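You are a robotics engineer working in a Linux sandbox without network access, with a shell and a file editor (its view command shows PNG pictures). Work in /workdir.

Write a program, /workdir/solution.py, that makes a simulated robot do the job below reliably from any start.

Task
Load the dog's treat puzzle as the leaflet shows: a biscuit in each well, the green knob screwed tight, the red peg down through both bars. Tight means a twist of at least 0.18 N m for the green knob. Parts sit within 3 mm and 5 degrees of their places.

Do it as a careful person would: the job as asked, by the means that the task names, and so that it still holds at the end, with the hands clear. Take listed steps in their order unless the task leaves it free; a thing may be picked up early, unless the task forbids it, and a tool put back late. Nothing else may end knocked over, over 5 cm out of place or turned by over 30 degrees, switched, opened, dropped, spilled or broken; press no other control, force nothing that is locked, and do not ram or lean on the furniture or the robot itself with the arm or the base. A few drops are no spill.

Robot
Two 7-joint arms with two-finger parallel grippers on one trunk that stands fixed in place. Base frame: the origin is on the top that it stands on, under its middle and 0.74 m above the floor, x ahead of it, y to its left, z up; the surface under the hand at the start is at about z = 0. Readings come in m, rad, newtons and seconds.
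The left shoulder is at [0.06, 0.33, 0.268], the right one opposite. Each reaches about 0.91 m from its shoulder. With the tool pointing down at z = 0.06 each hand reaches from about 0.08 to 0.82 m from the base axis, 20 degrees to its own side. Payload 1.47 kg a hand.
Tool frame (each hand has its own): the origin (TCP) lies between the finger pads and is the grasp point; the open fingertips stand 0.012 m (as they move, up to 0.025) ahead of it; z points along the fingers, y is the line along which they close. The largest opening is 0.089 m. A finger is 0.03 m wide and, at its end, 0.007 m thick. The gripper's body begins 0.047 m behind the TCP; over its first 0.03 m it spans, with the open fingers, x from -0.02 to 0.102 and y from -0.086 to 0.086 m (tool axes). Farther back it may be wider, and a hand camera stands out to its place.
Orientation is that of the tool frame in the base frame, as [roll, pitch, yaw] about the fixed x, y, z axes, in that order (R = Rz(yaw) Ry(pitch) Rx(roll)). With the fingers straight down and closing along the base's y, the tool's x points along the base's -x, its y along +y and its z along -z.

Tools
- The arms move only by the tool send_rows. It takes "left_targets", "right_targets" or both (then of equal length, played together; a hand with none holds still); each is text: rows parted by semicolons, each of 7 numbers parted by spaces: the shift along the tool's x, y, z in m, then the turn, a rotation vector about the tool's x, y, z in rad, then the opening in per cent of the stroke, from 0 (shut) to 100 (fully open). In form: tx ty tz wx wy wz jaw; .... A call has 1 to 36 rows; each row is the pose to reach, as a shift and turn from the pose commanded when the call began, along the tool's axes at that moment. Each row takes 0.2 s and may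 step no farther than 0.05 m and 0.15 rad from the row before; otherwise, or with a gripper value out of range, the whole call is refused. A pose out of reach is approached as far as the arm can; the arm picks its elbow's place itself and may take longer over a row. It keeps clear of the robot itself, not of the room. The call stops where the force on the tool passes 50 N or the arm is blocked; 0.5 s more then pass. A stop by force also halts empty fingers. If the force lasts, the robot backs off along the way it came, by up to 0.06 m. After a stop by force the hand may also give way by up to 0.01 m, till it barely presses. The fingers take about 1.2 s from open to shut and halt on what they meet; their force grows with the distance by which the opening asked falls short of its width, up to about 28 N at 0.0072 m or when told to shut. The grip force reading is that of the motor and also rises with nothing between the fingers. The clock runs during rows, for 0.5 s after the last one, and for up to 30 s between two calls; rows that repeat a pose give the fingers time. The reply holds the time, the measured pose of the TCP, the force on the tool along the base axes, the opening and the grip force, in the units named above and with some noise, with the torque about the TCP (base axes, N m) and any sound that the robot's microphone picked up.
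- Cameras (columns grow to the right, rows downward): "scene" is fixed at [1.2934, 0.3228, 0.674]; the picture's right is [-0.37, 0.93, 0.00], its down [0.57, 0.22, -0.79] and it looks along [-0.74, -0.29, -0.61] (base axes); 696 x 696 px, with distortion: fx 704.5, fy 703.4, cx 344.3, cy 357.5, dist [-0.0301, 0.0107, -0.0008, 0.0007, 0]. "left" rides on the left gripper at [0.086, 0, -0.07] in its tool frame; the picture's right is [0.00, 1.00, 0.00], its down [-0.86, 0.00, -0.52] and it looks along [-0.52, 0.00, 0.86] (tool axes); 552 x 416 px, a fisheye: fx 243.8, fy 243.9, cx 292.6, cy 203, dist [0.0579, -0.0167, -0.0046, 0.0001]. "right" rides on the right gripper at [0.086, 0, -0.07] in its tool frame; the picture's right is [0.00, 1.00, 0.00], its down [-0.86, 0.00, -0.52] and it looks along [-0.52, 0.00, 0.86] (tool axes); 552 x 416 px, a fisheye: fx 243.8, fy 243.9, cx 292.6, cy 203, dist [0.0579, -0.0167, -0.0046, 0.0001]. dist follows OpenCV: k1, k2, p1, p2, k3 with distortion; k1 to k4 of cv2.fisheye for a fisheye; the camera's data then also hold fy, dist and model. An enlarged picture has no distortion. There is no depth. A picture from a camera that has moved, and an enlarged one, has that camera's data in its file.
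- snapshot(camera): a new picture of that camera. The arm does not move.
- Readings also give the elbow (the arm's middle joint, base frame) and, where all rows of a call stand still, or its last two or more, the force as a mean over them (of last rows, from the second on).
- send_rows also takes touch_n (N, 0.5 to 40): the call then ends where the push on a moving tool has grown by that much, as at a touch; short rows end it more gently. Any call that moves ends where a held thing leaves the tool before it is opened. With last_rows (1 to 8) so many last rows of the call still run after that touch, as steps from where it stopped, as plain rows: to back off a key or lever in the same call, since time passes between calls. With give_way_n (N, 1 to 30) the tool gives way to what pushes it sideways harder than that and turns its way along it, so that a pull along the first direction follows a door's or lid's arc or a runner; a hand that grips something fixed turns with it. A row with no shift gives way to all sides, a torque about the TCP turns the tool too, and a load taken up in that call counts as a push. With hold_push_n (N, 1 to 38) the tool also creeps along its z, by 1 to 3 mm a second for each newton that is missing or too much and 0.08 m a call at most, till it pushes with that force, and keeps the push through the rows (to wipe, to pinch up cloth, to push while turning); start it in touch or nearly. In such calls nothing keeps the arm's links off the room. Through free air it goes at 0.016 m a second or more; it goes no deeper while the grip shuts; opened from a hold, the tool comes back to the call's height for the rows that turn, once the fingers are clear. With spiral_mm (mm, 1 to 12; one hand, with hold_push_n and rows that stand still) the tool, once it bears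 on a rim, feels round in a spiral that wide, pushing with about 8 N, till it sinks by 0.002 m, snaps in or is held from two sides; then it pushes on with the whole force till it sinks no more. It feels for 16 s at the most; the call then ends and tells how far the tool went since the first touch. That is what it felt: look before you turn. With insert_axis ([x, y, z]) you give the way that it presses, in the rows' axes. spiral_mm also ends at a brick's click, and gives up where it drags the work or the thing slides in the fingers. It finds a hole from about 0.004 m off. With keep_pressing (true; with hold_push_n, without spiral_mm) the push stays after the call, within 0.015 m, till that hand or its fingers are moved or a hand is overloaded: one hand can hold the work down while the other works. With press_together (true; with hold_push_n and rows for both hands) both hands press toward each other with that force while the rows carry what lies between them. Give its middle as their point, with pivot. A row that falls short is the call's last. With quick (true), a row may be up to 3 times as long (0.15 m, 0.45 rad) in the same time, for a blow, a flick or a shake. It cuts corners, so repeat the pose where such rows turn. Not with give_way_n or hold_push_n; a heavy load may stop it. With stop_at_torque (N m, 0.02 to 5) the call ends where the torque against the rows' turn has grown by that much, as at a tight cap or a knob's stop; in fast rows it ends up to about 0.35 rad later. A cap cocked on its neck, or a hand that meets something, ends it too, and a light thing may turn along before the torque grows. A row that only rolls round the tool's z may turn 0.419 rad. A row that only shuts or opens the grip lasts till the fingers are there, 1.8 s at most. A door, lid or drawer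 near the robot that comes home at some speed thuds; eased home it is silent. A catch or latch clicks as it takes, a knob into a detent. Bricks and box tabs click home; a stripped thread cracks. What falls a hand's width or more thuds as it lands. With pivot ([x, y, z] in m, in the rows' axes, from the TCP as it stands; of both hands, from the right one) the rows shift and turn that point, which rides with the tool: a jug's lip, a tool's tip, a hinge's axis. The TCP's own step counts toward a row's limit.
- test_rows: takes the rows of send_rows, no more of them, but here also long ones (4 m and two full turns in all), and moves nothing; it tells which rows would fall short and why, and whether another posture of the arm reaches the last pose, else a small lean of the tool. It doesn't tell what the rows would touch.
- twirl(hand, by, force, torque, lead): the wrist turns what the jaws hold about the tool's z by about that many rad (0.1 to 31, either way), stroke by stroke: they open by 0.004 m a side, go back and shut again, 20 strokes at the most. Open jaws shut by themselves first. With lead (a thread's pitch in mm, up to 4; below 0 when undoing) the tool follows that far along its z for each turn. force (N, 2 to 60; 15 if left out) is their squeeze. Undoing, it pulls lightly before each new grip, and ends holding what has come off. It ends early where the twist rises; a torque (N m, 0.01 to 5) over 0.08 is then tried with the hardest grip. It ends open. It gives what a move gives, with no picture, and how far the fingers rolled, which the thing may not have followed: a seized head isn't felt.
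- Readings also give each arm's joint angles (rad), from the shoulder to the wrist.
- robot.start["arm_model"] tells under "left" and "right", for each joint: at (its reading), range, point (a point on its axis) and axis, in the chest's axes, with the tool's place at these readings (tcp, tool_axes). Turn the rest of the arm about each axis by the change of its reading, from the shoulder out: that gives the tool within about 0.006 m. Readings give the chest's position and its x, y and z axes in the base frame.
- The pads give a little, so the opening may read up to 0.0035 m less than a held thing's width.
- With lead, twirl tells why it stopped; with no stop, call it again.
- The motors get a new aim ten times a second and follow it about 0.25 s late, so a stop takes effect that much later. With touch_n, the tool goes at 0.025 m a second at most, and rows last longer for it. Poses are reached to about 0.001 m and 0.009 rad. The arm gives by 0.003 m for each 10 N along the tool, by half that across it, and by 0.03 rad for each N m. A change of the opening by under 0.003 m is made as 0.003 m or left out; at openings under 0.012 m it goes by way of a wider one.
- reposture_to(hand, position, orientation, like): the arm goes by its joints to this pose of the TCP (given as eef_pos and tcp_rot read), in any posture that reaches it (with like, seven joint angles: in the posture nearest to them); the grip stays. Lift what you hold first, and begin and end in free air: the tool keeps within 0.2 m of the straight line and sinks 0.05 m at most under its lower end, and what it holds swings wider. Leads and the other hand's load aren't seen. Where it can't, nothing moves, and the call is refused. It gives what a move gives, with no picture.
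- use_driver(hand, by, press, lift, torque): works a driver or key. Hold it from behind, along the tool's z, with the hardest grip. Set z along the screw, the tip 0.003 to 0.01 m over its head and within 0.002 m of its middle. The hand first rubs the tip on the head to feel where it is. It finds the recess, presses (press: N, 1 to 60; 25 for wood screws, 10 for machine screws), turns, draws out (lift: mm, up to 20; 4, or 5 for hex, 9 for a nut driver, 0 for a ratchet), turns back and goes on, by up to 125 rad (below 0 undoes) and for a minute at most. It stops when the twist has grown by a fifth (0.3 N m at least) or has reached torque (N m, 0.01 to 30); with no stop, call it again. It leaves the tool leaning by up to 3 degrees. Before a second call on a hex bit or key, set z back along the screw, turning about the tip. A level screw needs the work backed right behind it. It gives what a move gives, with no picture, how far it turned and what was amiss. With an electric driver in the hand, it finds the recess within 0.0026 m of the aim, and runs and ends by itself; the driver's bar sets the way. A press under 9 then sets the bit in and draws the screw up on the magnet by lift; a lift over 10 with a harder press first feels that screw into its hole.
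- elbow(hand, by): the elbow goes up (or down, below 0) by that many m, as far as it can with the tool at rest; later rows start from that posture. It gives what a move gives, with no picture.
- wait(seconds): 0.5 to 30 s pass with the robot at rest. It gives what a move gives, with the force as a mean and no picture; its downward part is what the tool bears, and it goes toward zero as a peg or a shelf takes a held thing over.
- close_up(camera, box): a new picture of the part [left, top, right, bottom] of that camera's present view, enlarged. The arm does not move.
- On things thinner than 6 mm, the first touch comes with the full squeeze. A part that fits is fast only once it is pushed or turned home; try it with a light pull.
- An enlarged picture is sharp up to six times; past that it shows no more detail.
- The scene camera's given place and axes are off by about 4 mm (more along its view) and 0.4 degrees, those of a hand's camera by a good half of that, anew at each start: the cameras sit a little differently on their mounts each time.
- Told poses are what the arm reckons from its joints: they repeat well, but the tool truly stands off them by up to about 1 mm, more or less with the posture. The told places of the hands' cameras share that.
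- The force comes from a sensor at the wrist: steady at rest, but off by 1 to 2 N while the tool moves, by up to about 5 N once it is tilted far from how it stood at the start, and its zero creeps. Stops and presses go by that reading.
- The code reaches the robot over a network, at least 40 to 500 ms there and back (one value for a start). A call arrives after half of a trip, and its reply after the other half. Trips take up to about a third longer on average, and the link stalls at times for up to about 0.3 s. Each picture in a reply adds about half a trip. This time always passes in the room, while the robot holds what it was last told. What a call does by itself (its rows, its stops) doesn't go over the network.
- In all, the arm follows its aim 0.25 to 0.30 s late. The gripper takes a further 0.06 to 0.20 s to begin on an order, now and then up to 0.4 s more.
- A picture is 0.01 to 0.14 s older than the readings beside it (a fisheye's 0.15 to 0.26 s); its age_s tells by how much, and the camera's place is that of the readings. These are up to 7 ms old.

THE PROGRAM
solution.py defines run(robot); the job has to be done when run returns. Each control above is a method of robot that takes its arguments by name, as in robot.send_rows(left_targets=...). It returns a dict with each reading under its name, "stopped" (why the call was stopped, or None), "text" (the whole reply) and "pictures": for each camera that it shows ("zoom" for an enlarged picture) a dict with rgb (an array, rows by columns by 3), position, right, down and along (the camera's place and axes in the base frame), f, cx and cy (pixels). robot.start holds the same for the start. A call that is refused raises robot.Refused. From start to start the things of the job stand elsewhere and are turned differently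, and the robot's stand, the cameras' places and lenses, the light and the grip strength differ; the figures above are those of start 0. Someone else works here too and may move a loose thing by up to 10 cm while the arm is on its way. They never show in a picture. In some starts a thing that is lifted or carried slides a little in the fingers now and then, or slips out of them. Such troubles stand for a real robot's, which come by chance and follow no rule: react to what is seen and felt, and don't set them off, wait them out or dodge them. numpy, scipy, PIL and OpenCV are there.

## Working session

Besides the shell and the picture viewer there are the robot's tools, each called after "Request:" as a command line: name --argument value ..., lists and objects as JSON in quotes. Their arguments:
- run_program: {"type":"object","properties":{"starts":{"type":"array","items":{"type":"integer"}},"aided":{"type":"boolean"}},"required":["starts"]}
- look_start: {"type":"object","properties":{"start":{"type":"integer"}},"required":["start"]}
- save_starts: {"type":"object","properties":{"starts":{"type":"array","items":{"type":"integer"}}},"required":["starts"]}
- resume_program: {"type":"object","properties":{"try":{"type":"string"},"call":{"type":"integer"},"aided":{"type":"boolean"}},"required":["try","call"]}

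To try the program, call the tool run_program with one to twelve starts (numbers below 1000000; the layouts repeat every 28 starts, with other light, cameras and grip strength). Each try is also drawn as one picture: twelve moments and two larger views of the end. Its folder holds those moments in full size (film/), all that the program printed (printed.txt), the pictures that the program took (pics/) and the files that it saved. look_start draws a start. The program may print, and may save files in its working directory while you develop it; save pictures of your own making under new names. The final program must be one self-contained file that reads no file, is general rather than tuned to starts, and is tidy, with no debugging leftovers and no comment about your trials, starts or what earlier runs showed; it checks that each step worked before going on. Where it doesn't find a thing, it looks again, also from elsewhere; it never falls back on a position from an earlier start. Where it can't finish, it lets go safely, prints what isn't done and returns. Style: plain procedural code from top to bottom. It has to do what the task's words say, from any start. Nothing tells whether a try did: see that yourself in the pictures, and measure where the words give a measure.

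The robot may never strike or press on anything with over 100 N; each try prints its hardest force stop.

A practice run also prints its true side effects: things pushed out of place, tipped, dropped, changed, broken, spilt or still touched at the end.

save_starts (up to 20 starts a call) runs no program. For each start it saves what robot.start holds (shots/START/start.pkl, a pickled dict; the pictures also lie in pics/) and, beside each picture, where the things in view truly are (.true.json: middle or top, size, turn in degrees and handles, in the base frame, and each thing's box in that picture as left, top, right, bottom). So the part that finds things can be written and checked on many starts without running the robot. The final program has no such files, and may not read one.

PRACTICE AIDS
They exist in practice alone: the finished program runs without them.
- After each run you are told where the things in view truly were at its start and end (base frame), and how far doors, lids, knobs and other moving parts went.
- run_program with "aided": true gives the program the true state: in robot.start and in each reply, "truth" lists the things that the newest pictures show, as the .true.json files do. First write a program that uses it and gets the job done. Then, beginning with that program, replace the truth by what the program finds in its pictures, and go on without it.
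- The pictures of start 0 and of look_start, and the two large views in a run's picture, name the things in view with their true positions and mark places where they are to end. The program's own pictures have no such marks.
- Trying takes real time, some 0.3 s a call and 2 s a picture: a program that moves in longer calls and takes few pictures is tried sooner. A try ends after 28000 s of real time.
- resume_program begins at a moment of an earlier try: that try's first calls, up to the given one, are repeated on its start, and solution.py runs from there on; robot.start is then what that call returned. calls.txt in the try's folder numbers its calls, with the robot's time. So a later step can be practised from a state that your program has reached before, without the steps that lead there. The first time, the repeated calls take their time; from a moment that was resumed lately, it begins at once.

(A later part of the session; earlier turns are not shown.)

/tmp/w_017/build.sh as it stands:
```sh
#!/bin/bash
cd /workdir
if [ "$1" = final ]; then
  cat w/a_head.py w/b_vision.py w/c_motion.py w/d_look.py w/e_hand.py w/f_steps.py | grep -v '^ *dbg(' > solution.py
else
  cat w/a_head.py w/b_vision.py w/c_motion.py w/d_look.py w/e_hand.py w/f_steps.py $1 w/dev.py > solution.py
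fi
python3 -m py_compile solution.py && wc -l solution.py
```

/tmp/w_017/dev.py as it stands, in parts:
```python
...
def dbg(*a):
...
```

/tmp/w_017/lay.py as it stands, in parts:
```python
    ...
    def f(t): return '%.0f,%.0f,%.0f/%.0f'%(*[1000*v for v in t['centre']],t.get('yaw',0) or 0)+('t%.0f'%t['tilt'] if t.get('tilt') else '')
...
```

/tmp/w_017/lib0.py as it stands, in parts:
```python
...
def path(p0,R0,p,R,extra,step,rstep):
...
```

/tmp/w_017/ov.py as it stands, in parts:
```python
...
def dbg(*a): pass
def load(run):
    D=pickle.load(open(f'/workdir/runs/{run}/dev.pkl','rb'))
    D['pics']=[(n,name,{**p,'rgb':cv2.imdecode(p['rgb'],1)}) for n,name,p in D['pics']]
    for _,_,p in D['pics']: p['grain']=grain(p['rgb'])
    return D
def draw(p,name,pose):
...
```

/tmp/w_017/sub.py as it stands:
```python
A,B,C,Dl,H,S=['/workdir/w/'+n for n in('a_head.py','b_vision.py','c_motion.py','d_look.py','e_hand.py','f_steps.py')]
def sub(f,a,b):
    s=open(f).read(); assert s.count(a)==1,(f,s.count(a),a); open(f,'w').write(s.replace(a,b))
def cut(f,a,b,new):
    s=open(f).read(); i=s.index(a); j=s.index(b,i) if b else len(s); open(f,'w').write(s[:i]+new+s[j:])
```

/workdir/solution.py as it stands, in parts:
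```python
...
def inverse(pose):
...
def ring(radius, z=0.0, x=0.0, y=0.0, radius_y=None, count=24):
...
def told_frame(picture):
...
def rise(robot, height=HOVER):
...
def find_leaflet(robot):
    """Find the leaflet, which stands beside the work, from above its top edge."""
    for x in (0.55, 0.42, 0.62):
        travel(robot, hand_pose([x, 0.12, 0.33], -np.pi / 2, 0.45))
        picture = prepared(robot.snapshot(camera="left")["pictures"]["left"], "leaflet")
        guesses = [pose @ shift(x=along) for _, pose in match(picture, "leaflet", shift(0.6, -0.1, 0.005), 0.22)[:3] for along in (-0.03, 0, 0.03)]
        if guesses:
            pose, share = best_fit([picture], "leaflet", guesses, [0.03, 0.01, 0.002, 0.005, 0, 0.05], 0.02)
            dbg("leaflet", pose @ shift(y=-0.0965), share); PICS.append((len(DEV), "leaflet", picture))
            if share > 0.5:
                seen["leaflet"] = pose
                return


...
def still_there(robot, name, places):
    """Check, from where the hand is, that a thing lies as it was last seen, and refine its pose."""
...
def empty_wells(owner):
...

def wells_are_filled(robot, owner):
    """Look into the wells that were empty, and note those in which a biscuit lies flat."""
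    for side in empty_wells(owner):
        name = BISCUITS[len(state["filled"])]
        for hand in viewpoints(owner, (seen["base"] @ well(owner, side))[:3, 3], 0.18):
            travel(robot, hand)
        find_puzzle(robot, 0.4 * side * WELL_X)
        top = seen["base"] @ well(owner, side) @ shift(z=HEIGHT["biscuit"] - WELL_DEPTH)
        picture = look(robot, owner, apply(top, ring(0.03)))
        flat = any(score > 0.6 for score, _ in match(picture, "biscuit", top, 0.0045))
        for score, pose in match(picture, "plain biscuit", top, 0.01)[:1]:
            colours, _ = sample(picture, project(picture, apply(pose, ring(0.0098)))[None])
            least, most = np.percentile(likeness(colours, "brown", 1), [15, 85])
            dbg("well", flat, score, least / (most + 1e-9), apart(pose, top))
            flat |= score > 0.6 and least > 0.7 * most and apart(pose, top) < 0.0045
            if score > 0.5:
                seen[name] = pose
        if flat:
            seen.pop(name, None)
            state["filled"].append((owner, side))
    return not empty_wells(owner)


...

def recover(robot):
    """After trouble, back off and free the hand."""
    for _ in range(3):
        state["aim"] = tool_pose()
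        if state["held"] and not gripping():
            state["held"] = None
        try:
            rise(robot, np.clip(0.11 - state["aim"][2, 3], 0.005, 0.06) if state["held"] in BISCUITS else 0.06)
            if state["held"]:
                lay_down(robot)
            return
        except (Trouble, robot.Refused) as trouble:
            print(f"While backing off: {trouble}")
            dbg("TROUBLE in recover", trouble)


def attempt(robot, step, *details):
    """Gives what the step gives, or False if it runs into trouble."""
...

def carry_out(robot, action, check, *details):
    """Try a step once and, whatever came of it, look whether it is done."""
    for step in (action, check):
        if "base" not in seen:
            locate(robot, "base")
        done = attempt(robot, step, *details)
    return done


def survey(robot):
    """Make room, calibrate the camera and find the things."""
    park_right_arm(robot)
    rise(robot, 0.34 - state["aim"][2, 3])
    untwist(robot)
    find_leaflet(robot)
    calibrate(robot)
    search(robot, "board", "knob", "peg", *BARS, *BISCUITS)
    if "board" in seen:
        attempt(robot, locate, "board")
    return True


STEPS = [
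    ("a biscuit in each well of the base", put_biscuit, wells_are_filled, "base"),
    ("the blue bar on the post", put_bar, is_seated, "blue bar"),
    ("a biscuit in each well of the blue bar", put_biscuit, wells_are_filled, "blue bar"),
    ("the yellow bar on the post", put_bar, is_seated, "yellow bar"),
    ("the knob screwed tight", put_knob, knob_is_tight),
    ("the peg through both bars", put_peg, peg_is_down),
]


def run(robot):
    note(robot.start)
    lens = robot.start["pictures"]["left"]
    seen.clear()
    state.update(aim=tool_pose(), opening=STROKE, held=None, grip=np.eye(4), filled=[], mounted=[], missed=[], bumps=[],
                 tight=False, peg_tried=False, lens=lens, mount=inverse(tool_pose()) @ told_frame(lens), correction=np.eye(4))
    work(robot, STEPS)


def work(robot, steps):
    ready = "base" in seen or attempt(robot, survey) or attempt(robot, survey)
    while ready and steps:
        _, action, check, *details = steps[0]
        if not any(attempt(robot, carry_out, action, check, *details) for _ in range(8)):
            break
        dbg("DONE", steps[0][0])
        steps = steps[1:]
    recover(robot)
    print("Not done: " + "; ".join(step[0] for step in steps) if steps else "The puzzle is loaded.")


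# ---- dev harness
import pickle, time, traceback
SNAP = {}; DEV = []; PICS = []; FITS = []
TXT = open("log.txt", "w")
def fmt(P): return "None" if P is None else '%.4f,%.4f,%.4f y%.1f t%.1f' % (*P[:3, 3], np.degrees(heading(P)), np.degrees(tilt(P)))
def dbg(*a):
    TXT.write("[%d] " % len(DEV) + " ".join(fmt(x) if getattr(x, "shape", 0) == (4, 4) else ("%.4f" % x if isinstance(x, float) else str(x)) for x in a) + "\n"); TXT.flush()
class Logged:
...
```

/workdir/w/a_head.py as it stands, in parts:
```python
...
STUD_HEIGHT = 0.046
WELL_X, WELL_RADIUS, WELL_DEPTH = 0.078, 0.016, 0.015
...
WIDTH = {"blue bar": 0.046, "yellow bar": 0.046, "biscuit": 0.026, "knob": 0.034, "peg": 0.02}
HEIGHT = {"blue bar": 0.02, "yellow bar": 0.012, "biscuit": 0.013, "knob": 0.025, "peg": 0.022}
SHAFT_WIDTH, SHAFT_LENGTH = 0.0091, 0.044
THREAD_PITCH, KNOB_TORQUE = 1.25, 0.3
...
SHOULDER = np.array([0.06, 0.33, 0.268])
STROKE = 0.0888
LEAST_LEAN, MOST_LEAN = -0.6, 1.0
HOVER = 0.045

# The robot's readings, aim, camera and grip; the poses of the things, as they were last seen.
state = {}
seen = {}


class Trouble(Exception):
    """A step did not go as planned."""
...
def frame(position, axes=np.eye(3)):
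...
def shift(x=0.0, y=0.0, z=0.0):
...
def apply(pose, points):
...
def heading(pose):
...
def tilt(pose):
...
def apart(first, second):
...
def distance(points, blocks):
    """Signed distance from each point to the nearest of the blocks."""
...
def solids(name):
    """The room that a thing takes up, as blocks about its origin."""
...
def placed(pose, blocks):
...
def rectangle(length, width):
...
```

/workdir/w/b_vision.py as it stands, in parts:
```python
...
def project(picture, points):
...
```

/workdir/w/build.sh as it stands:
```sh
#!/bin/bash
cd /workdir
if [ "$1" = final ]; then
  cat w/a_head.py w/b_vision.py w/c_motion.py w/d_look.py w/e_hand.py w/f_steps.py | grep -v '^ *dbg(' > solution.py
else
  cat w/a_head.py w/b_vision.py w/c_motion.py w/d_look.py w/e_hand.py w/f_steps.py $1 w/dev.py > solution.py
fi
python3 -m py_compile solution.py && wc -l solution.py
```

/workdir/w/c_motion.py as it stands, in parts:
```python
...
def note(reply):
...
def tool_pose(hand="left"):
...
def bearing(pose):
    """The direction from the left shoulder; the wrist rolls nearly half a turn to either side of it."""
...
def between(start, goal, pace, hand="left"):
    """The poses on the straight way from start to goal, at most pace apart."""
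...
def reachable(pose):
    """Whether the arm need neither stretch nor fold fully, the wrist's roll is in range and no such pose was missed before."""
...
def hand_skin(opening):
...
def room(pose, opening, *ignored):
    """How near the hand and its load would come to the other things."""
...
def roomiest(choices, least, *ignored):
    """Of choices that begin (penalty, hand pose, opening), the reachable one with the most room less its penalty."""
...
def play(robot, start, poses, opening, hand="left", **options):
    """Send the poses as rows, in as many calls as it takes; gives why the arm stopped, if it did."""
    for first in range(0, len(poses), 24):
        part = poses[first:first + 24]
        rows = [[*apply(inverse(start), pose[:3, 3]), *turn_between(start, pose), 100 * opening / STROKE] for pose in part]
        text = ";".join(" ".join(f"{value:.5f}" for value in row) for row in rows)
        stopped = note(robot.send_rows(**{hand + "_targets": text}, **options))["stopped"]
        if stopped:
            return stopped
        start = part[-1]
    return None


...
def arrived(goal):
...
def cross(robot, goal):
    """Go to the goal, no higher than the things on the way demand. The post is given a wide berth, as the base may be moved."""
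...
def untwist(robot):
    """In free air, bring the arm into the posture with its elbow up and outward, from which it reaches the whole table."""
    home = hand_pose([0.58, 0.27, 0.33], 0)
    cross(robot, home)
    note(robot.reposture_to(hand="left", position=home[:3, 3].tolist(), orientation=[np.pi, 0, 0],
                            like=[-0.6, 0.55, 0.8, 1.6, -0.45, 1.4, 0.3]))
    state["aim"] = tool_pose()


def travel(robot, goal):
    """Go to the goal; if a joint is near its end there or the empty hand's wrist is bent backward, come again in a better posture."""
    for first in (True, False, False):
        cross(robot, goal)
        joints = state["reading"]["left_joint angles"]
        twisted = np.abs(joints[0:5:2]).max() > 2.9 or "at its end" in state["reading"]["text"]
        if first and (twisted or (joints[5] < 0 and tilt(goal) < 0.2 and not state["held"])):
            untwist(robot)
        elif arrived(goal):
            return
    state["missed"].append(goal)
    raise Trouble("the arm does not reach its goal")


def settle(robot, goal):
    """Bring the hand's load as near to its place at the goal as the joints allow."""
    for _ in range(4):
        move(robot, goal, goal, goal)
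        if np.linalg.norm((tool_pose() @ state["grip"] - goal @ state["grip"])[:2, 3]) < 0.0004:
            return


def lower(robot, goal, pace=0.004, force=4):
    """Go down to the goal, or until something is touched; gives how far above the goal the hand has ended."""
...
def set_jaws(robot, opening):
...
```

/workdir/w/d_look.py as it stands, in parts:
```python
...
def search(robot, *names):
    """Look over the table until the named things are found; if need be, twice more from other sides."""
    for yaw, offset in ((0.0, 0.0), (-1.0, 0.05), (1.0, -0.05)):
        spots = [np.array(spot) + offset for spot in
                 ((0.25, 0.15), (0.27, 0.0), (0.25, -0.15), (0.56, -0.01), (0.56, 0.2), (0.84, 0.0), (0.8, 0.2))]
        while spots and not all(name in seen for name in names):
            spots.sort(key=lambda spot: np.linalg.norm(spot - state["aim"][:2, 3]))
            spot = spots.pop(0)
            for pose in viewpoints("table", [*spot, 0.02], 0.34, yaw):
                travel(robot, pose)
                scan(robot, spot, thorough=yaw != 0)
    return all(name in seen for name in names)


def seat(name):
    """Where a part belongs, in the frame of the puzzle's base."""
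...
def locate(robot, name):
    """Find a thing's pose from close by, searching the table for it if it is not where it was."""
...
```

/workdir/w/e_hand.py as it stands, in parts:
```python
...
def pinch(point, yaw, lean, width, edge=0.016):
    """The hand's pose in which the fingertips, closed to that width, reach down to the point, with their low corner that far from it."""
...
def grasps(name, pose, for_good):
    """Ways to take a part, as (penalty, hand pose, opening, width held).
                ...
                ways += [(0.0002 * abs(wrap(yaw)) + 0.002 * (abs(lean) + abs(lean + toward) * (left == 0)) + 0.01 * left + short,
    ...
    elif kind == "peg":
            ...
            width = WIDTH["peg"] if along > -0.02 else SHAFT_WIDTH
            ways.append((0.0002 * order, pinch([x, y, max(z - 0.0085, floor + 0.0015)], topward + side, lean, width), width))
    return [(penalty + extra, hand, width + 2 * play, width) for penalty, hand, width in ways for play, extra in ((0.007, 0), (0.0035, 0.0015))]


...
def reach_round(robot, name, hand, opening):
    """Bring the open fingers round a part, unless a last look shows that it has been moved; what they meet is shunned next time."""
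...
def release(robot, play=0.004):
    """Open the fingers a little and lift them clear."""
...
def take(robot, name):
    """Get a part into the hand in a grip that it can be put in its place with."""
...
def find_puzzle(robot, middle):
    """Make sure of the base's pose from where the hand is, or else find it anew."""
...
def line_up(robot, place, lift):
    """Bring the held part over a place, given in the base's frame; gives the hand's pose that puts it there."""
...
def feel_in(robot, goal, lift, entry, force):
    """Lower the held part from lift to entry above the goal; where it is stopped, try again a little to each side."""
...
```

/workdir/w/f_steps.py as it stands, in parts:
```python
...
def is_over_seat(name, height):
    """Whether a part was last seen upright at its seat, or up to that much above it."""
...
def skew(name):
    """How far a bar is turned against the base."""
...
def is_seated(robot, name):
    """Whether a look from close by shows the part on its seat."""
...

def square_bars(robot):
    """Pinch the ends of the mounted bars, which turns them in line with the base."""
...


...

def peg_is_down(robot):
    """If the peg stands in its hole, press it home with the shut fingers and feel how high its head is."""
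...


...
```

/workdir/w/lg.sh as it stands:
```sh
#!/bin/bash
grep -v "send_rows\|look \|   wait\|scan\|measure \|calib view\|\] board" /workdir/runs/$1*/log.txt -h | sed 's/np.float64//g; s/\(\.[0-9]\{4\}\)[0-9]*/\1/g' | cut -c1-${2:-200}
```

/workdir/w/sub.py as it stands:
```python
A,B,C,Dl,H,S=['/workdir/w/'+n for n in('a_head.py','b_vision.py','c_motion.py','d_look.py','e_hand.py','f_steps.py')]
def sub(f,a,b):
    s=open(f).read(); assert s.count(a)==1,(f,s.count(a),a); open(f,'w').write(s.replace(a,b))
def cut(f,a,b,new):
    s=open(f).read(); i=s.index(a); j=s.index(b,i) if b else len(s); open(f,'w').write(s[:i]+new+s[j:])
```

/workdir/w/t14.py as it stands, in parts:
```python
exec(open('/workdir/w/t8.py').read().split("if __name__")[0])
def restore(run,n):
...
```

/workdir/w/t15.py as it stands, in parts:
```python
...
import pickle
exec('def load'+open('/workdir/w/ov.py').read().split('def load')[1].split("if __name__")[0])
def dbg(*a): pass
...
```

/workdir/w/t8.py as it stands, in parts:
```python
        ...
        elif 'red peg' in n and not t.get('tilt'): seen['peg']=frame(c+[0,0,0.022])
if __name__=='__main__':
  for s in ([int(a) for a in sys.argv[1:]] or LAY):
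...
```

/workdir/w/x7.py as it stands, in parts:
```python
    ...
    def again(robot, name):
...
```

```bash
cd /workdir; sed -n '/^\[287\]/,/^\[316\]/p' runs/026_start19/log.txt | grep -E "send_rows|locate|take" | sed 's/send_rows//; s/np.float64//g; s/\(\.[0-9]\{3\}\)[0-9]*/\1/g' | cut -c1-135; python3 - <<'EOF'
import pickle
D=pickle.load(open('/workdir/runs/026_start19/dev.pkl','rb')); last=None
for i,c in enumerate(D['calls'][286:319],287):
    t=[(x['name'][:4],x.get('yaw')) for x in c[2].get('truth',[]) if x['name'] in('yellow bar','blue bar')]
    if t!=last: print(i,t,end='; '); last=t
EOF
```

```text
[287]     {'touch_n': 4} n5 408.500 [0.570, 0.019, 0.083] [-3.138, -0.002, 0.007] F [0.3, -0.6, 0.0] gap 0.046 27.900 J7 1.035 stopped 
[288]     {} n1 409.900 [0.570, 0.019, 0.083] [-3.138, -0.002, 0.005] F [0.3, -0.3, -0.1] gap 0.053 0.000 J7 1.035  2.1s
[289]     {} n3 411.100 [0.569, 0.019, 0.128] [-3.133, -0.009, 0.005] F [0.3, -0.2, 0.1] gap 0.053 0.000 J7 1.005  0.8s
[290]     {} n4 412.600 [0.562, 0.074, 0.269] [-3.14, -0.002, -0.004] F [0.1, -0.2, -0.3] gap 0.053 0.000 J7 0.845  1.1s
[293]     {} n3 416.200 [0.562, -0.035, 0.268] [-3.138, 0.002, 0.0] F [0.3, -0.3, 0.1] gap 0.053 0.000 J7 0.956  1.4s
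[295] locate yellow bar 0.569,0.019,0.069 y-179.8 t1.5 0.959
[298]     {} n8 424.300 [0.309, -0.004, 0.127] [-3.138, 0.002, 0.0] F [0.2, -0.3, -0.2] gap 0.053 0.000 J7 1.363  2.4s
[301]     {} n2 427.100 [0.309, -0.076, 0.128] [3.141, 0.0, -0.001] F [0.4, -0.4, 0.1] gap 0.053 0.100 J7 1.442  1.0s
[303] locate knob 0.345,-0.040,0.031 y-0.3 t0.6 0.867
[303] take knob ((7.105e-19), '0.345,-0.040,0.039 y-0.0 t0.0', 0.048, (0.007))
[304]     {} n2 430.100 [0.345, -0.040, 0.084] [3.138, 0.002, -0.001] F [0.4, -0.4, -0.2] gap 0.047 0.100 J7 1.389  1.1s
[307]     {} n1 432.500 [0.345, -0.040, 0.074] [3.14, 0.0, -0.01] F [0.0, -0.1, 0.1] gap 0.047 0.000 J7 1.396  0.8s
[308]     {'touch_n': 4} n9 435.100 [0.346, -0.040, 0.040] [3.14, 0.0, -0.01] F [0.1, -0.3, 0.4] gap 0.047 0.000 J7 1.457  1.8s
[309]     {} n1 436.500 [0.346, -0.040, 0.040] [3.14, 0.0, -0.01] F [0.0, -0.4, 0.3] gap 0.034 28.000 J7 1.457  1.6s
[310]     {} n5 438.100 [0.345, -0.040, 0.099] [-3.136, 0.0, -0.011] F [0.2, -0.2, -0.1] gap 0.034 27.800 J7 1.365  2.3s
[311]     {} n8 440.500 [0.570, 0.019, 0.133] [3.14, 0.005, 0.005] F [0.2, -0.4, 0.1] gap 0.034 27.900 J7 0.963  3.4s
[316]     {} n3 445.200 [0.570, 0.019, 0.122] [3.14, 0.007, 0.005] F [0.2, -0.5, -0.2] gap 0.034 27.400 J7 0.969  2.1s
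287 [('blue', -179.0), ('yell', -180.0)]; 318 [('blue', -180.0), ('yell', -177.0)]; 
```

```bash
cd /workdir; cat > w/t17.py <<'EOF'
exec(open('/workdir/w/t8.py').read().split("if __name__")[0])
exec('def load'+open('/workdir/w/ov.py').read().split('def load')[1].split("if __name__")[0])
D=load('026_start19'); out=[]
a,b,c=pickle.loads(D['snap'][310]); state.update(a); seen.clear(); seen.update(b); state['reading']=c
for n,name,p in D['pics']:
    if n in (297,313,315,329):
        im=draw(p,'yellow bar',seen['yellow bar']) if 0 else p['rgb'].copy()
        for u in project(p,apply(seen['yellow bar'],rectangle(.21,.046))): cv2.circle(im,(int(u[0]),int(u[1])),1,(255,0,255),-1)
        im=cv2.copyMakeBorder(im,0,552-im.shape[0],0,552-im.shape[1],0); cv2.putText(im,str(n),(5,30),0,1,(0,0,0),2); out.append(cv2.resize(im,(410,410),interpolation=cv2.INTER_AREA))
cv2.imwrite('w/m.png',np.hstack(out)[...,::-1])
def move(robot,*corners,**k):
    corners=[state['aim'],*corners]; poses=[pose for s,g in zip(corners,corners[1:]) for pose in between(s,g,0.04)]
    for q in [state['aim']]+poses: print(q[:3,3].round(3), room(q,state['opening']).round(4))
goal=frame([0.570,0.019,0.133],tool_pose()[:3,:3]); cross(None,goal)
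EOF
python3 w/t17.py
```

```text
[ 0.346 -0.041  0.1  ] 0.0354
[ 0.381 -0.031  0.105] 0.0637
[ 0.417 -0.022  0.121] 0.0407
[ 0.452 -0.012  0.126] 0.0214
[ 0.487 -0.003  0.131] 0.0263
[0.523 0.006 0.136] 0.0315
[0.558 0.016 0.141] 0.0238
[0.57  0.019 0.143] 0.0254
[0.57  0.019 0.133] 0.0154
```

View /workdir/w/m.png

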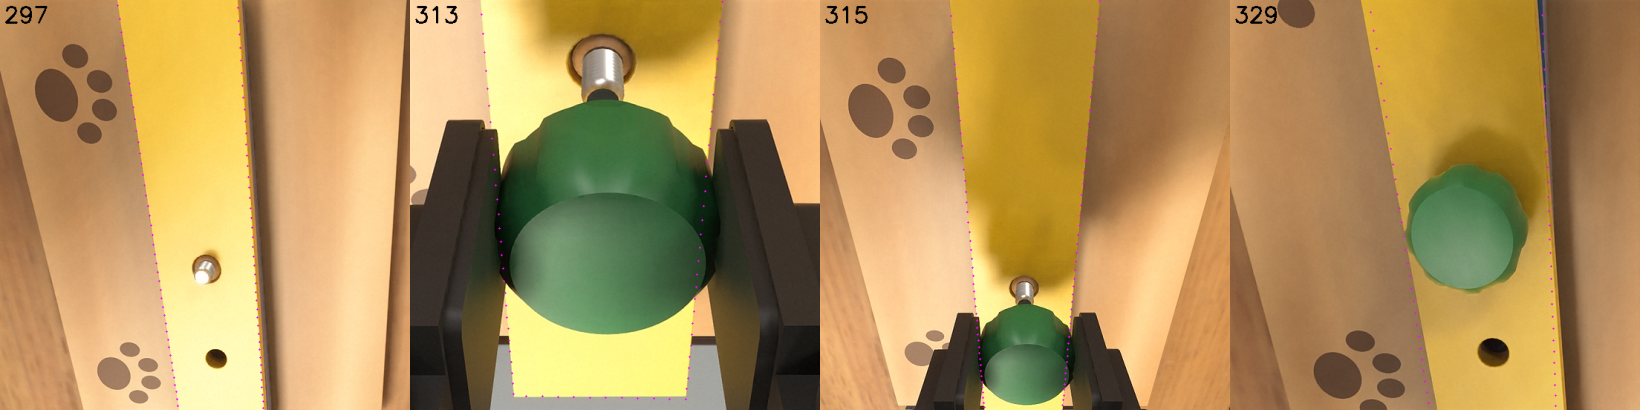

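```bash
cd /workdir; cat > w/t14.py <<'EOF'
exec(open('/workdir/w/t8.py').read().split("if __name__")[0])
def restore(run,n):
    D=pickle.load(open(f'/workdir/runs/{run}/dev.pkl','rb')); a,b,c=pickle.loads(D['snap'][n]); state.update(a); seen.clear(); seen.update(b); state['reading']=c; return D
D=restore('026_start24',318); seen['peg']=[f[2] for f in D['fits'] if f[0]==319][0]
for w in grasps('peg',seen['peg'],False):
    if w[3]>0.01: continue
    pts=apply(w[1],hand_skin(round(w[2],3))); d=[distance(pts,[b]).min() for b in placed(seen['board'],solids('board'))]
    print(round(w[0],4),w[1][:3,3].round(3),round(w[2],3),reachable(w[1]),np.round(d,4),pts[:,2].min().round(4))
EOF
python3 w/t14.py | head -12; python3 w/ov.py 026_start24 peg 316 319 0.7
```

```text
0.0012 [ 0.278 -0.065  0.033] 0.023 True [ 0.0431 -0.0014  0.1072  0.1376 -0.0056] 0.0076
0.0027 [ 0.278 -0.065  0.033] 0.016 True [ 0.0436 -0.0015  0.1078  0.1404 -0.0022] 0.0075
0.0014 [ 0.278 -0.065  0.033] 0.023 True [ 0.0431 -0.0014  0.09    0.1376 -0.0056] 0.0076
0.0029 [ 0.278 -0.065  0.033] 0.016 True [ 0.0436 -0.0015  0.09    0.1404 -0.0022] 0.0075
0.0016 [ 0.288 -0.067  0.033] 0.023 True [ 0.0529 -0.0014  0.0974  0.1389  0.0004] 0.0076
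0.0031 [ 0.288 -0.067  0.033] 0.016 True [ 0.0534 -0.0015  0.098   0.1418  0.0004] 0.0075
0.0018 [ 0.288 -0.067  0.033] 0.023 True [ 0.0529 -0.0014  0.0887  0.1389  0.0004] 0.0076
0.0033 [ 0.288 -0.067  0.033] 0.016 True [ 0.0534 -0.0015  0.0887  0.1418  0.0004] 0.0075
0.002 [ 0.298 -0.068  0.033] 0.023 True [ 0.0627 -0.0014  0.0877  0.1403  0.0102] 0.0076
0.0035 [ 0.298 -0.068  0.033] 0.016 True [ 0.0632 -0.0015  0.0882  0.1431  0.0103] 0.0075
0.0022 [ 0.298 -0.068  0.033] 0.023 True [ 0.0627 -0.0014  0.0877  0.1403  0.0102] 0.0076
0.0037 [ 0.298 -0.068  0.033] 0.016 True [ 0.0632 -0.0015  0.0882  0.1431  0.0103] 0.0075
```

View /workdir/w/m.png

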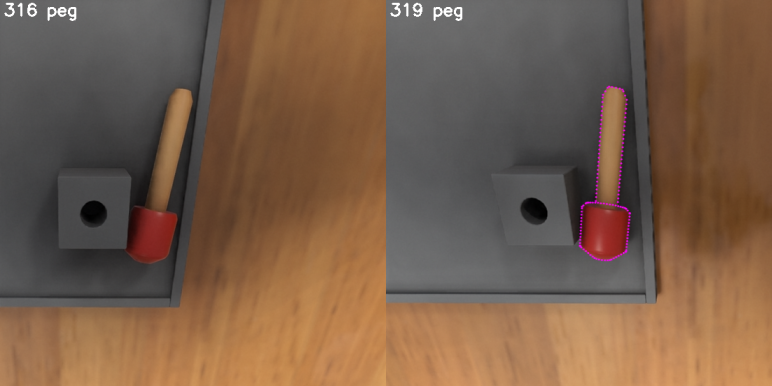

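View /workdir/runs/026_start12/film.png

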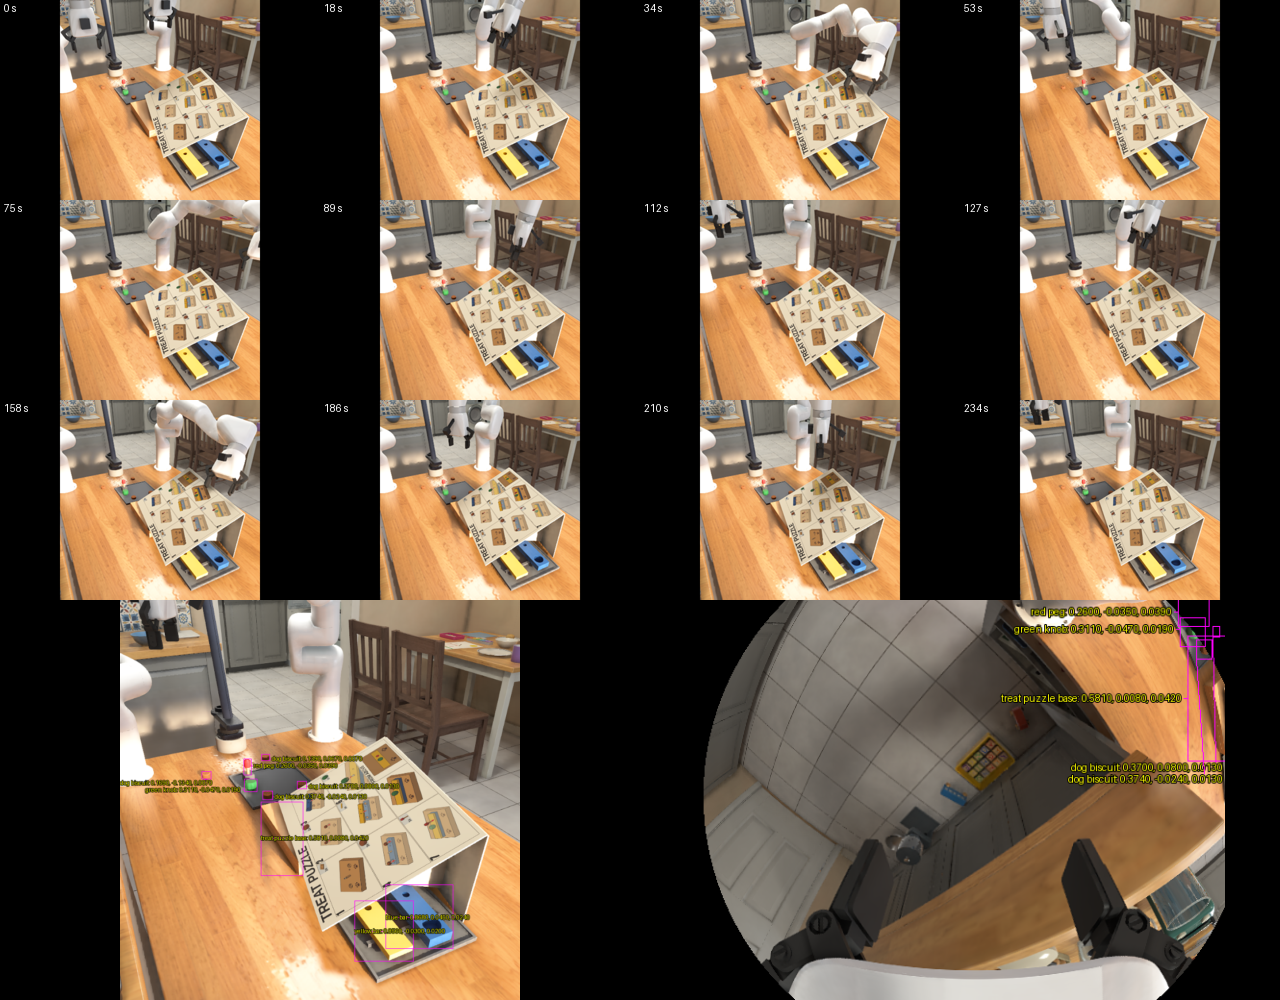

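```bash
cd /workdir; grep -E "leaflet|calib|scan fit base|TROUBLE" runs/026_start12/log.txt | cut -c1-110 | head -14; python3 - <<'EOF'
import pickle,numpy as np
D=pickle.load(open('/workdir/runs/026_start12/dev.pkl','rb')); last=None
for i,c in enumerate(D['calls'],1):
    r=c[2]; t=[(x['name'][-7:],x['centre'],x.get('yaw')) for x in r.get('truth',[]) if 'leaflet' in x['name'] or 'blue' in x['name']]
    F=np.linalg.norm(r.get('left_contact_force',[0]))
    for e in t:
        if last is None: last={}
        if last.get(e[0])!=e: print(i,e,r.get('left_eef_pos')); last[e[0]]=e
    if F>2: print(i,'F',r['left_contact_force'],r['left_eef_pos'])
EOF
```

```text
[7] leaflet 0.6603,0.0230,0.0103 y162.9 t0.7 0.5254
[50] scan fit base 0.1624 0.6644,0.0722,0.0380 y-145.3 t0.0
[62] TROUBLE cannot find the base of the puzzle
[69] leaflet 0.6897,-0.0022,0.0070 y170.7 t0.0 0.4601
[71] leaflet 0.7246,-0.0046,0.0062 y169.7 t0.1 0.5358
[106] scan fit base 0.2324 0.6375,0.1499,0.0380 y6.2 t0.0
[106] scan fit base 0.2562 0.6528,0.0397,0.0380 y-171.7 t0.0
[118] TROUBLE cannot find the base of the puzzle
1 ('lue bar', [0.86, 0.064, 0.024], 178.0) [0.3635, 0.1445, 0.3621]
1 ('leaflet', [0.71, 0.068, 0.109], 163.0) [0.3635, 0.1445, 0.3621]
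15 ('leaflet', [0.71, 0.065, 0.108], 164.0) [0.7757, 0.1652, 0.2054]
43 ('leaflet', [0.711, 0.066, 0.109], 163.0) [0.7823, 0.3558, 0.2434]
45 ('lue bar', [0.861, 0.061, 0.024], 178.0) [0.7941, 0.1999, 0.2099]
45 ('leaflet', [0.715, 0.05, 0.105], 166.0) [0.7941, 0.1999, 0.2099]
45 F [-4.1, 2.4, 6.5] [0.7941, 0.1999, 0.2099]
46 ('lue bar', [0.862, 0.06, 0.024], 178.0) [0.7949, 0.199, 0.2081]
46 ('leaflet', [0.716, 0.051, 0.106], 166.0) [0.7949, 0.199, 0.2081]
46 F [-4.1, 3.7, 7.8] [0.7949, 0.199, 0.2081]
47 ('leaflet', [0.716, 0.052, 0.106], 166.0) None
48 ('lue bar', [0.862, 0.059, 0.024], 178.0) [0.6852, 0.1624, 0.262]
48 ('leaflet', [0.709, 0.044, 0.101], 169.0) [0.6852, 0.1624, 0.262]
101 ('lue bar', [0.868, 0.045, 0.024], 175.0) [0.795, 0.1996, 0.2097]
101 ('leaflet', [0.721, 0.049, 0.105], 164.0) [0.795, 0.1996, 0.2097]
101 F [-2.9, 1.6, 7.5] [0.795, 0.1996, 0.2097]
102 F [-2.3, 2.0, 6.7] [0.7948, 0.1993, 0.2065]
104 ('leaflet', [0.714, 0.042, 0.102], 166.0) [0.683, 0.1611, 0.2616]
```

```bash
cd /workdir; grep -h "\] leaflet" runs/02[36]_*/log.txt | awk '{printf "%s ", substr($NF,1,4)}'; echo; cat > /tmp/e.py <<'EOF'
import sys; sys.path.insert(0,'/workdir/w')
from sub import *
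cut(C,"    note(robot.reposture_to(","def settle",'''    try:
        note(robot.reposture_to(hand="left", position=home[:3, 3].tolist(), orientation=[np.pi, 0, 0],
                                like=[-0.6, 0.55, 0.8, 1.6, -0.45, 1.4, 0.3]))
    except robot.Refused:
        print("The arm keeps its posture.")
    state["aim"] = tool_pose()


def is_twisted():
    """Whether a joint is near its end, the stretched arm's shoulder is turned round or the upright hand's wrist is bent backward."""
    joints, hand = state["reading"]["left_joint angles"], tool_pose()
    turned = joints[1] < -0.2 and abs(joints[0]) > 1.5 and np.linalg.norm(hand[:2, 3] - SHOULDER[:2]) > 0.5
    return np.abs(joints[0:5:2]).max() > 2.9 or "at its end" in state["reading"]["text"] or turned or (joints[5] < 0 and tilt(hand) < 0.2)


def travel(robot, goal):
    """Go to the goal; if the arm is twisted there, come again in a better posture, with a load only if need be."""
    for first in (True, False, False):
        cross(robot, goal)
        if first and is_twisted() and not (state["held"] and arrived(goal)):
            untwist(robot)
        elif arrived(goal):
            return
    state["missed"].append(goal)
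    raise Trouble("the arm does not reach its goal")


''')
sub(H,'''            ways.append((0.0002 * order, pinch([x, y, max(z - 0.0085, floor + 0.0015)], topward + side, lean, width), width))
''','''            ways += [(0.0002 * order + 2 * short, pinch([x, y, max(z - 0.0085, floor + 0.0015) + short], topward + side, lean, width), width)
                     for short in (0, 0.0012, 0.0024, 0.0036)]
''')
sub(Dl,'''        spots = [np.array(spot) + offset for spot in
                 ((0.25, 0.15), (0.27, 0.0), (0.25, -0.15), (0.56, -0.01), (0.56, 0.2), (0.84, 0.0), (0.8, 0.2))]
''','''        spots = [np.array(spot) + offset for spot in NEAR_SPOTS + FAR_SPOTS * (names != ("base",))]
''')
sub(A,'''HOVER = 0.045
''','''HOVER = 0.045

# Spots of the table to look at; the far ones are out of reach for work on the base.
NEAR_SPOTS = [(0.25, 0.15), (0.27, 0.0), (0.25, -0.15), (0.56, -0.01), (0.56, 0.2)]
FAR_SPOTS = [(0.84, 0.0), (0.8, 0.2)]
''')
cut(S,"def square_bars","def peg_is_down",'''def reach_round_knob(robot):
    """Bring the open fingers round the knob on the stud."""
    way = roomiest(grasps("knob", seen["knob"], True), 0.001, "knob")
    if way is None or not reach_round(robot, "knob", *way[1:3]):
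        raise Trouble("the fingers cannot get at the knob")


def turn_knob(robot, by, torque):
    """Turn the knob between the fingers by about that angle and let go; tells whether it has become tight."""
    state["tight"], left = False, abs(by)
    while left > 1:
        reply = note(robot.twirl(hand="left", by=np.sign(by) * min(left, 31), force=20, torque=torque, lead=np.sign(by) * THREAD_PITCH))
        dbg("twirl", reply["fingers rolled"], reply["strokes"], reply["stopped"], reply.get("heard"))
        if reply["stopped"]:
            state["tight"] = by > 0 and "rose to the torque" in reply["stopped"]
            break
        left -= max(abs(reply["fingers rolled"]), 3)
    state["aim"] = tool_pose()
    release(robot, 0.001)


def square_bars(robot):
    """Pinch the ends of the bars on the post, which turns them in line with the base; the knob must not clamp them."""
    if "knob" in state["mounted"]:
        locate(robot, "knob")
        reach_round_knob(robot)
        state["mounted"].remove("knob")
        turn_knob(robot, -2.5, 3 * KNOB_TORQUE)
    locate(robot, "base")
    far = np.sign(np.cos(heading(seen["base"]) - bearing(seen["base"])))
    hand = seen["base"] @ pinch([far * WELL_X, 0, 0.008], 0.0 if far > 0 else np.pi, 0, WIDTH["blue bar"])
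    state["opening"] = STROKE
    travel(robot, shift(z=HOVER) @ hand)
    find_puzzle(robot, far * 0.4 * WELL_X)
    if apart(tool_pose(), shift(z=HOVER) @ seen["base"] @ pinch([far * WELL_X, 0, 0.008], 0, 0, WIDTH["blue bar"])) < 0.003 and lower(robot, hand) < 0.003:
        set_jaws(robot, WIDTH["blue bar"] - 0.004)
    release(robot)


def put_bar(robot, name):
    """Lower a bar over the post; one that is on it already but turned is only squared."""
    if is_over_seat("knob", 0.01) or (is_over_seat(name, 0.002) and skew(name) < 0.2):
        square_bars(robot)
        return
    take(robot, name)
    lift = STUD_HEIGHT - seat(name)[2, 3] + HEIGHT[name]
    goal = feel_in(robot, line_up(robot, seat(name), lift + 0.014), lift, 0.004, 8)
    settle(robot, shift(z=0.003) @ goal)
    lower(robot, shift(z=-0.002) @ goal, 0.001)
    release(robot)


def put_knob(robot, name):
    """Set the knob on the stud, unless it is on it already, and screw it tight."""
    if is_over_seat(name, 0.01):
        locate(robot, name)
        reach_round_knob(robot)
    else:
        take(robot, name)
        lift = STUD_HEIGHT + HEIGHT[name] - seat(name)[2, 3]
        goal = feel_in(robot, line_up(robot, seat(name), lift + 0.015), lift, 0.0105, 3)
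        lower(robot, goal, 0.001, 3)
        seen[name], state["held"] = tool_pose() @ state["grip"], None
    turn_knob(robot, 70, KNOB_TORQUE)


def put_peg(robot, name):
    """Lower the peg into its hole; if that is blocked, the bars have to be squared again."""
    if not is_seated(robot, "yellow bar"):
        raise Trouble("the bars are not in line with the base")
    take(robot, name)
    goal = line_up(robot, seat(name), SHAFT_LENGTH + 0.015)
    try:
        feel_in(robot, goal, SHAFT_LENGTH, 0.002 + 0.008 * np.sin(tilt(goal)), 6)
    except Trouble:
        state["mounted"].remove("yellow bar")
        raise
    release(robot, 0.003)


''')
EOF
python3 /tmp/e.py; sed -n '/^def is_over_seat/,/^def reach_round_knob/p;/^def peg_is_down/,$p' w/f_steps.py | head -5; python3 - <<'EOF'
import pickle
D=pickle.load(open('/workdir/runs/026_start19/dev.pkl','rb'))
print(D['calls'][318][2]['text'][-420:]); print(repr(D['calls'][318][2]['fingers rolled']))
EOF
```

```text
1.00 1.00 0.98 1.00 1.00 1.00 1.00 1.00 1.00 0.96 0.52 0.46 0.53 1.00 0.99 1.00 1.00 1.00 0.99 1.00 1.00 1.00 
def is_over_seat(name, height):
    """Whether a part was last seen upright at its seat, or up to that much above it."""
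    if name not in seen or "base" not in seen:
        return False
    off = inverse(seen["base"] @ seat(name)) @ seen[name]
2, 2.342]
right_contact_force: [0.5, 0.4, 0.0]
right_mean force: [0.58, 0.35, 0.09]
right_moment: [-0.06, 0.07, 0.0]
right_finger_gap: 0.0888
right_gripper_force: 0.0
right_joint angles: [0.724, -1.382, -0.463, 1.918, -0.744, 2.443, -2.323]
right_elbow: [-0.1341, -0.5319, 0.3689]
chest position: [-0.0001, 0.0001, 0.2682]
chest axes: [[1.0, 0.0, 0.0], [0.0, 1.0, 0.0], [0.0, 0.0, 1.0]]
fingers rolled: 19.548
strokes: 7
19.548
```

```bash
cd /workdir; cat > /tmp/e.py <<'EOF'
import sys; sys.path.insert(0,'/workdir/w')
from sub import *
sub(Dl,"            if share > 0.5:\n                seen[\"leaflet\"]","            if share > 0.7:\n                seen[\"leaflet\"]")
sub(S,'''        state["mounted"].remove("knob")
''','')
sub(S,"turn_knob(robot, 70,","turn_knob(robot, 90,")
cut(S,"    find_puzzle(robot, far * 0.4 * WELL_X)","        set_jaws(robot, WIDTH[\"blue bar\"] - 0.004)",'''    if not still_there(robot, "base", apply(seen["base"], ring(0.095, x=far * 0.4 * WELL_X))):
        raise Trouble("the base is not where it was")
    if lower(robot, hand) < 0.003:
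''')
sub(S,'def wells_are_filled(robot, owner):','def check_wells(robot, owner):')
sub(S,'''    return not empty_wells(owner)
''','')
cut(S,"def peg_is_down","def recover",'''def check_peg(robot, name):
    """If the peg stands in its hole, press it home with the shut fingers and feel whether its head is down."""
    locate(robot, name)
    find_puzzle(robot, 0.0)
    dbg("seated peg", inverse(seen["base"] @ seat("peg")) @ seen["peg"])
    if is_over_seat(name, 0.02):
        hand = pinch(apply(seen["base"] @ seat(name), [0, 0, HEIGHT[name] / 2]), heading(seen["base"]) + np.pi, 0, 0)
        set_jaws(robot, 0.0)
        travel(robot, shift(z=0.03) @ hand)
        lower(robot, shift(z=-0.003) @ hand, 0.002, 10)
        dbg("peg height", tool_pose()[2, 3] - hand[2, 3])
        if abs(tool_pose()[2, 3] - hand[2, 3]) < 0.002:
            state["mounted"].append(name)
        rise(robot)


''')
cut(S,"def carry_out","def survey",'''def carry_out(robot, step, name):
    """Carry out a step or its check, once the base's pose is known."""
    if "base" not in seen:
        locate(robot, "base")
    step(robot, name)


''')
cut(S,"STEPS = [",None,'''STEPS = [
    ("a biscuit in each well of the base", put_biscuit, check_wells, "base"),
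    ("the blue bar on the post", put_bar, is_seated, "blue bar"),
    ("a biscuit in each well of the blue bar", put_biscuit, check_wells, "blue bar"),
    ("the yellow bar on the post", put_bar, is_seated, "yellow bar"),
    ("the knob screwed tight", put_knob, is_seated, "knob"),
    ("the peg through both bars", put_peg, check_peg, "peg"),
]


def pending():
    """The steps that no check has shown to be done, in their order."""
    done = [name for name in state["mounted"] if name != "knob" or state["tight"]]
    return [step for step in STEPS if (empty_wells(step[3]) if step[1] is put_biscuit else step[3] not in done)]


def work(robot):
    """Try the first pending step and, whatever came of it, check it; give up on one that has had its share of tries."""
    tries = []
    while pending() and tries.count(pending()[0]) < 8:
        tries.append(pending()[0])
        _, action, check, name = tries[-1]
        dbg("STEP", tries[-1][0])
        attempt(robot, carry_out, action, name)
        attempt(robot, carry_out, check, name)


def run(robot):
    note(robot.start)
    lens = robot.start["pictures"]["left"]
    seen.clear()
    state.update(aim=tool_pose(), opening=STROKE, held=None, grip=np.eye(4), filled=[], mounted=[], missed=[], bumps=[], tight=False,
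                 lens=lens, mount=inverse(tool_pose()) @ told_frame(lens), correction=np.eye(4))
    if attempt(robot, survey) or attempt(robot, survey):
        work(robot)
    recover(robot)
    print("Not done: " + "; ".join(step[0] for step in pending()) if pending() else "The puzzle is loaded.")
''')
EOF
python3 /tmp/e.py; python3 w/res.py 026_start19 331 'state["mounted"] = ["blue bar", "yellow bar", "knob"]; work(robot); print(pending())'; python3 -m pyflakes solution.py 2>/dev/null | head
```

```text
1435 solution.py
```

Request:
resume_program --try "026_start19" --call 331 --aided true

```text
start 19: the program ran to its end; ended at 843 s after 136 calls; force stops 0; side effects: none; picture: runs/027_start19/film.png
truly, at the start (base frame, m): treat puzzle base middle [0.57, 0.02, 0.042], turned 180.0 degrees; blue bar middle [0.853, 0.053, 0.024], turned 174.0 degrees; yellow bar middle [0.844, -0.036, 0.02], turned 174.0 degrees; dog biscuit middle [0.172, -0.155, 0.007], turned 84.0 degrees; dog biscuit middle [0.144, -0.023, 0.007], turned 143.0 degrees; dog biscuit middle [0.127, 0.09, 0.007], turned -120.0 degrees; dog biscuit middle [0.246, 0.033, 0.013], turned 126.0 degrees; red peg middle [0.291, -0.048, 0.014], turned 139.0 degrees; green knob middle [0.345, -0.04, 0.019], turned 180.0 degrees; treat puzzle leaflet middle [0.596, -0.24, 0.133], turned -175.0 degrees; coffee maker water tank middle [0.552, -0.49, 0.277], turned 90.0 degrees; capsule coffee maker cord middle [0.44, -0.543, 0.189]; capsule coffee maker socket switch middle [0.398, -0.554, 0.309], turned to 9.0 degrees (shut -9.0, open 9.0); biscuit board middle [0.31, 0.02, 0.014], turned 180.0 degrees; capsule coffee maker plug middle [0.406, -0.58, 0.275], turned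 90.0 degrees; capsule coffee maker middle [0.65, -0.49, 0.285], turned 90.0 degrees
truly, at the end (base frame, m): treat puzzle base middle [0.57, 0.02, 0.042], turned -180.0 degrees; blue bar middle [0.57, 0.02, 0.048], turned 180.0 degrees; yellow bar middle [0.57, 0.019, 0.064], turned -180.0 degrees; dog biscuit middle [0.649, 0.02, 0.05], turned 78.0 degrees; dog biscuit middle [0.491, 0.019, 0.03], turned 137.0 degrees; dog biscuit middle [0.493, 0.019, 0.05], turned -112.0 degrees; dog biscuit middle [0.646, 0.018, 0.03], turned 130.0 degrees; red peg middle [0.524, 0.02, 0.059], turned -28.0 degrees; green knob middle [0.57, 0.02, 0.082], turned 169.0 degrees; biscuit board middle [0.31, 0.02, 0.014], turned 180.0 degrees; treat puzzle leaflet middle [0.596, -0.24, 0.133], turned -175.0 degrees; capsule coffee maker socket switch middle [0.398, -0.554, 0.309], turned to 9.0 degrees (shut -9.0, open 9.0); capsule coffee maker plug middle [0.406, -0.58, 0.275], turned 90.0 degrees; bar board middle [0.849, 0.009, 0.007], turned 174.0 degrees; capsule coffee maker cord middle [0.44, -0.543, 0.189]
truly, parts that move: capsule coffee maker socket switch turns from -9 (shut) to 9 (open) degrees: 9 at the start, 9 to 9 on the way, 9 at the end
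Trouble: the bars are not in line with the base
[]
```

```bash
cd /workdir; python3 - <<'EOF'
import pickle,glob,collections,numpy as np
c=collections.Counter()
for f in sorted(glob.glob('/workdir/runs/0[12][3689]_*/dev.pkl')):
    if '/013' in f or '/016' in f: continue
    D=pickle.load(open(f,'rb'))
    for i,x in enumerate(D['calls']):
        if 'left the tool' in (x[2].get('stopped') or ''):
            st=pickle.loads(D['snap'][i])[0]; print(f.split('/')[-2],i,st['held'],np.round(D['calls'][i-1][2].get('left_eef_pos',[0]),2),np.round(x[2]['left_eef_pos'],2))
EOF
cat > w/x8.py <<'EOF'
_cross = cross; DROPPED = set()
def cross(robot, goal):
    global move
    name = state["held"]
    if name in ("knob", "peg") and name not in DROPPED and apart(goal, state["aim"]) > 0.12:
        import random
        rnd = random.Random(int(seen["base"][0, 3] * 1e7) + len(name)); DROPPED.add(name)
        real = move
        def part(robot, *corners, **k):
            n = max(1, round(len(corners) * rnd.uniform(0.2, 0.9)))
            real(robot, *corners[:n], **k)
        move = part
        try: _cross(robot, goal)
        finally: move = real
        set_jaws(robot, state["width"] + 0.012); dbg("DROP", name, tool_pose())
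        raise Trouble("test drop of " + name)
    _cross(robot, goal)
EOF
w/build.sh w/x8.py
```

```text
019_start0 45 biscuit 1 [0.24 0.   0.1 ] [0.66 0.01 0.11]
019_start0 95 biscuit 1 [ 0.28 -0.18  0.09] [0.66 0.   0.1 ]
019_start0 256 blue bar [0.55 0.22 0.03] [0.55 0.22 0.09]
019_start31 109 blue bar [0] [0.54 0.22 0.08]
019_start49 121 blue bar [0.55 0.22 0.03] [0.55 0.22 0.07]
019_start49 274 yellow bar [0] [0.63 0.14 0.13]
023_start10 216 blue bar [0.55 0.22 0.03] [0.55 0.22 0.08]
023_start2 138 blue bar [0.84 0.06 0.04] [0.84 0.07 0.1 ]
023_start2 162 blue bar [0.84 0.06 0.04] [0.84 0.06 0.1 ]
023_start2 206 blue bar [0.55 0.22 0.03] [0.55 0.22 0.09]
023_start9 172 biscuit 2 [ 0.27 -0.1   0.09] [ 0.33 -0.08  0.1 ]
023_start9 271 blue bar [0.82 0.05 0.04] [0.82 0.05 0.1 ]
026_start19 115 blue bar [0] [0.66 0.15 0.09]
026_start20 226 yellow bar [0.53 0.23 0.08] [0.55 0.25 0.21]
1447 solution.py
```

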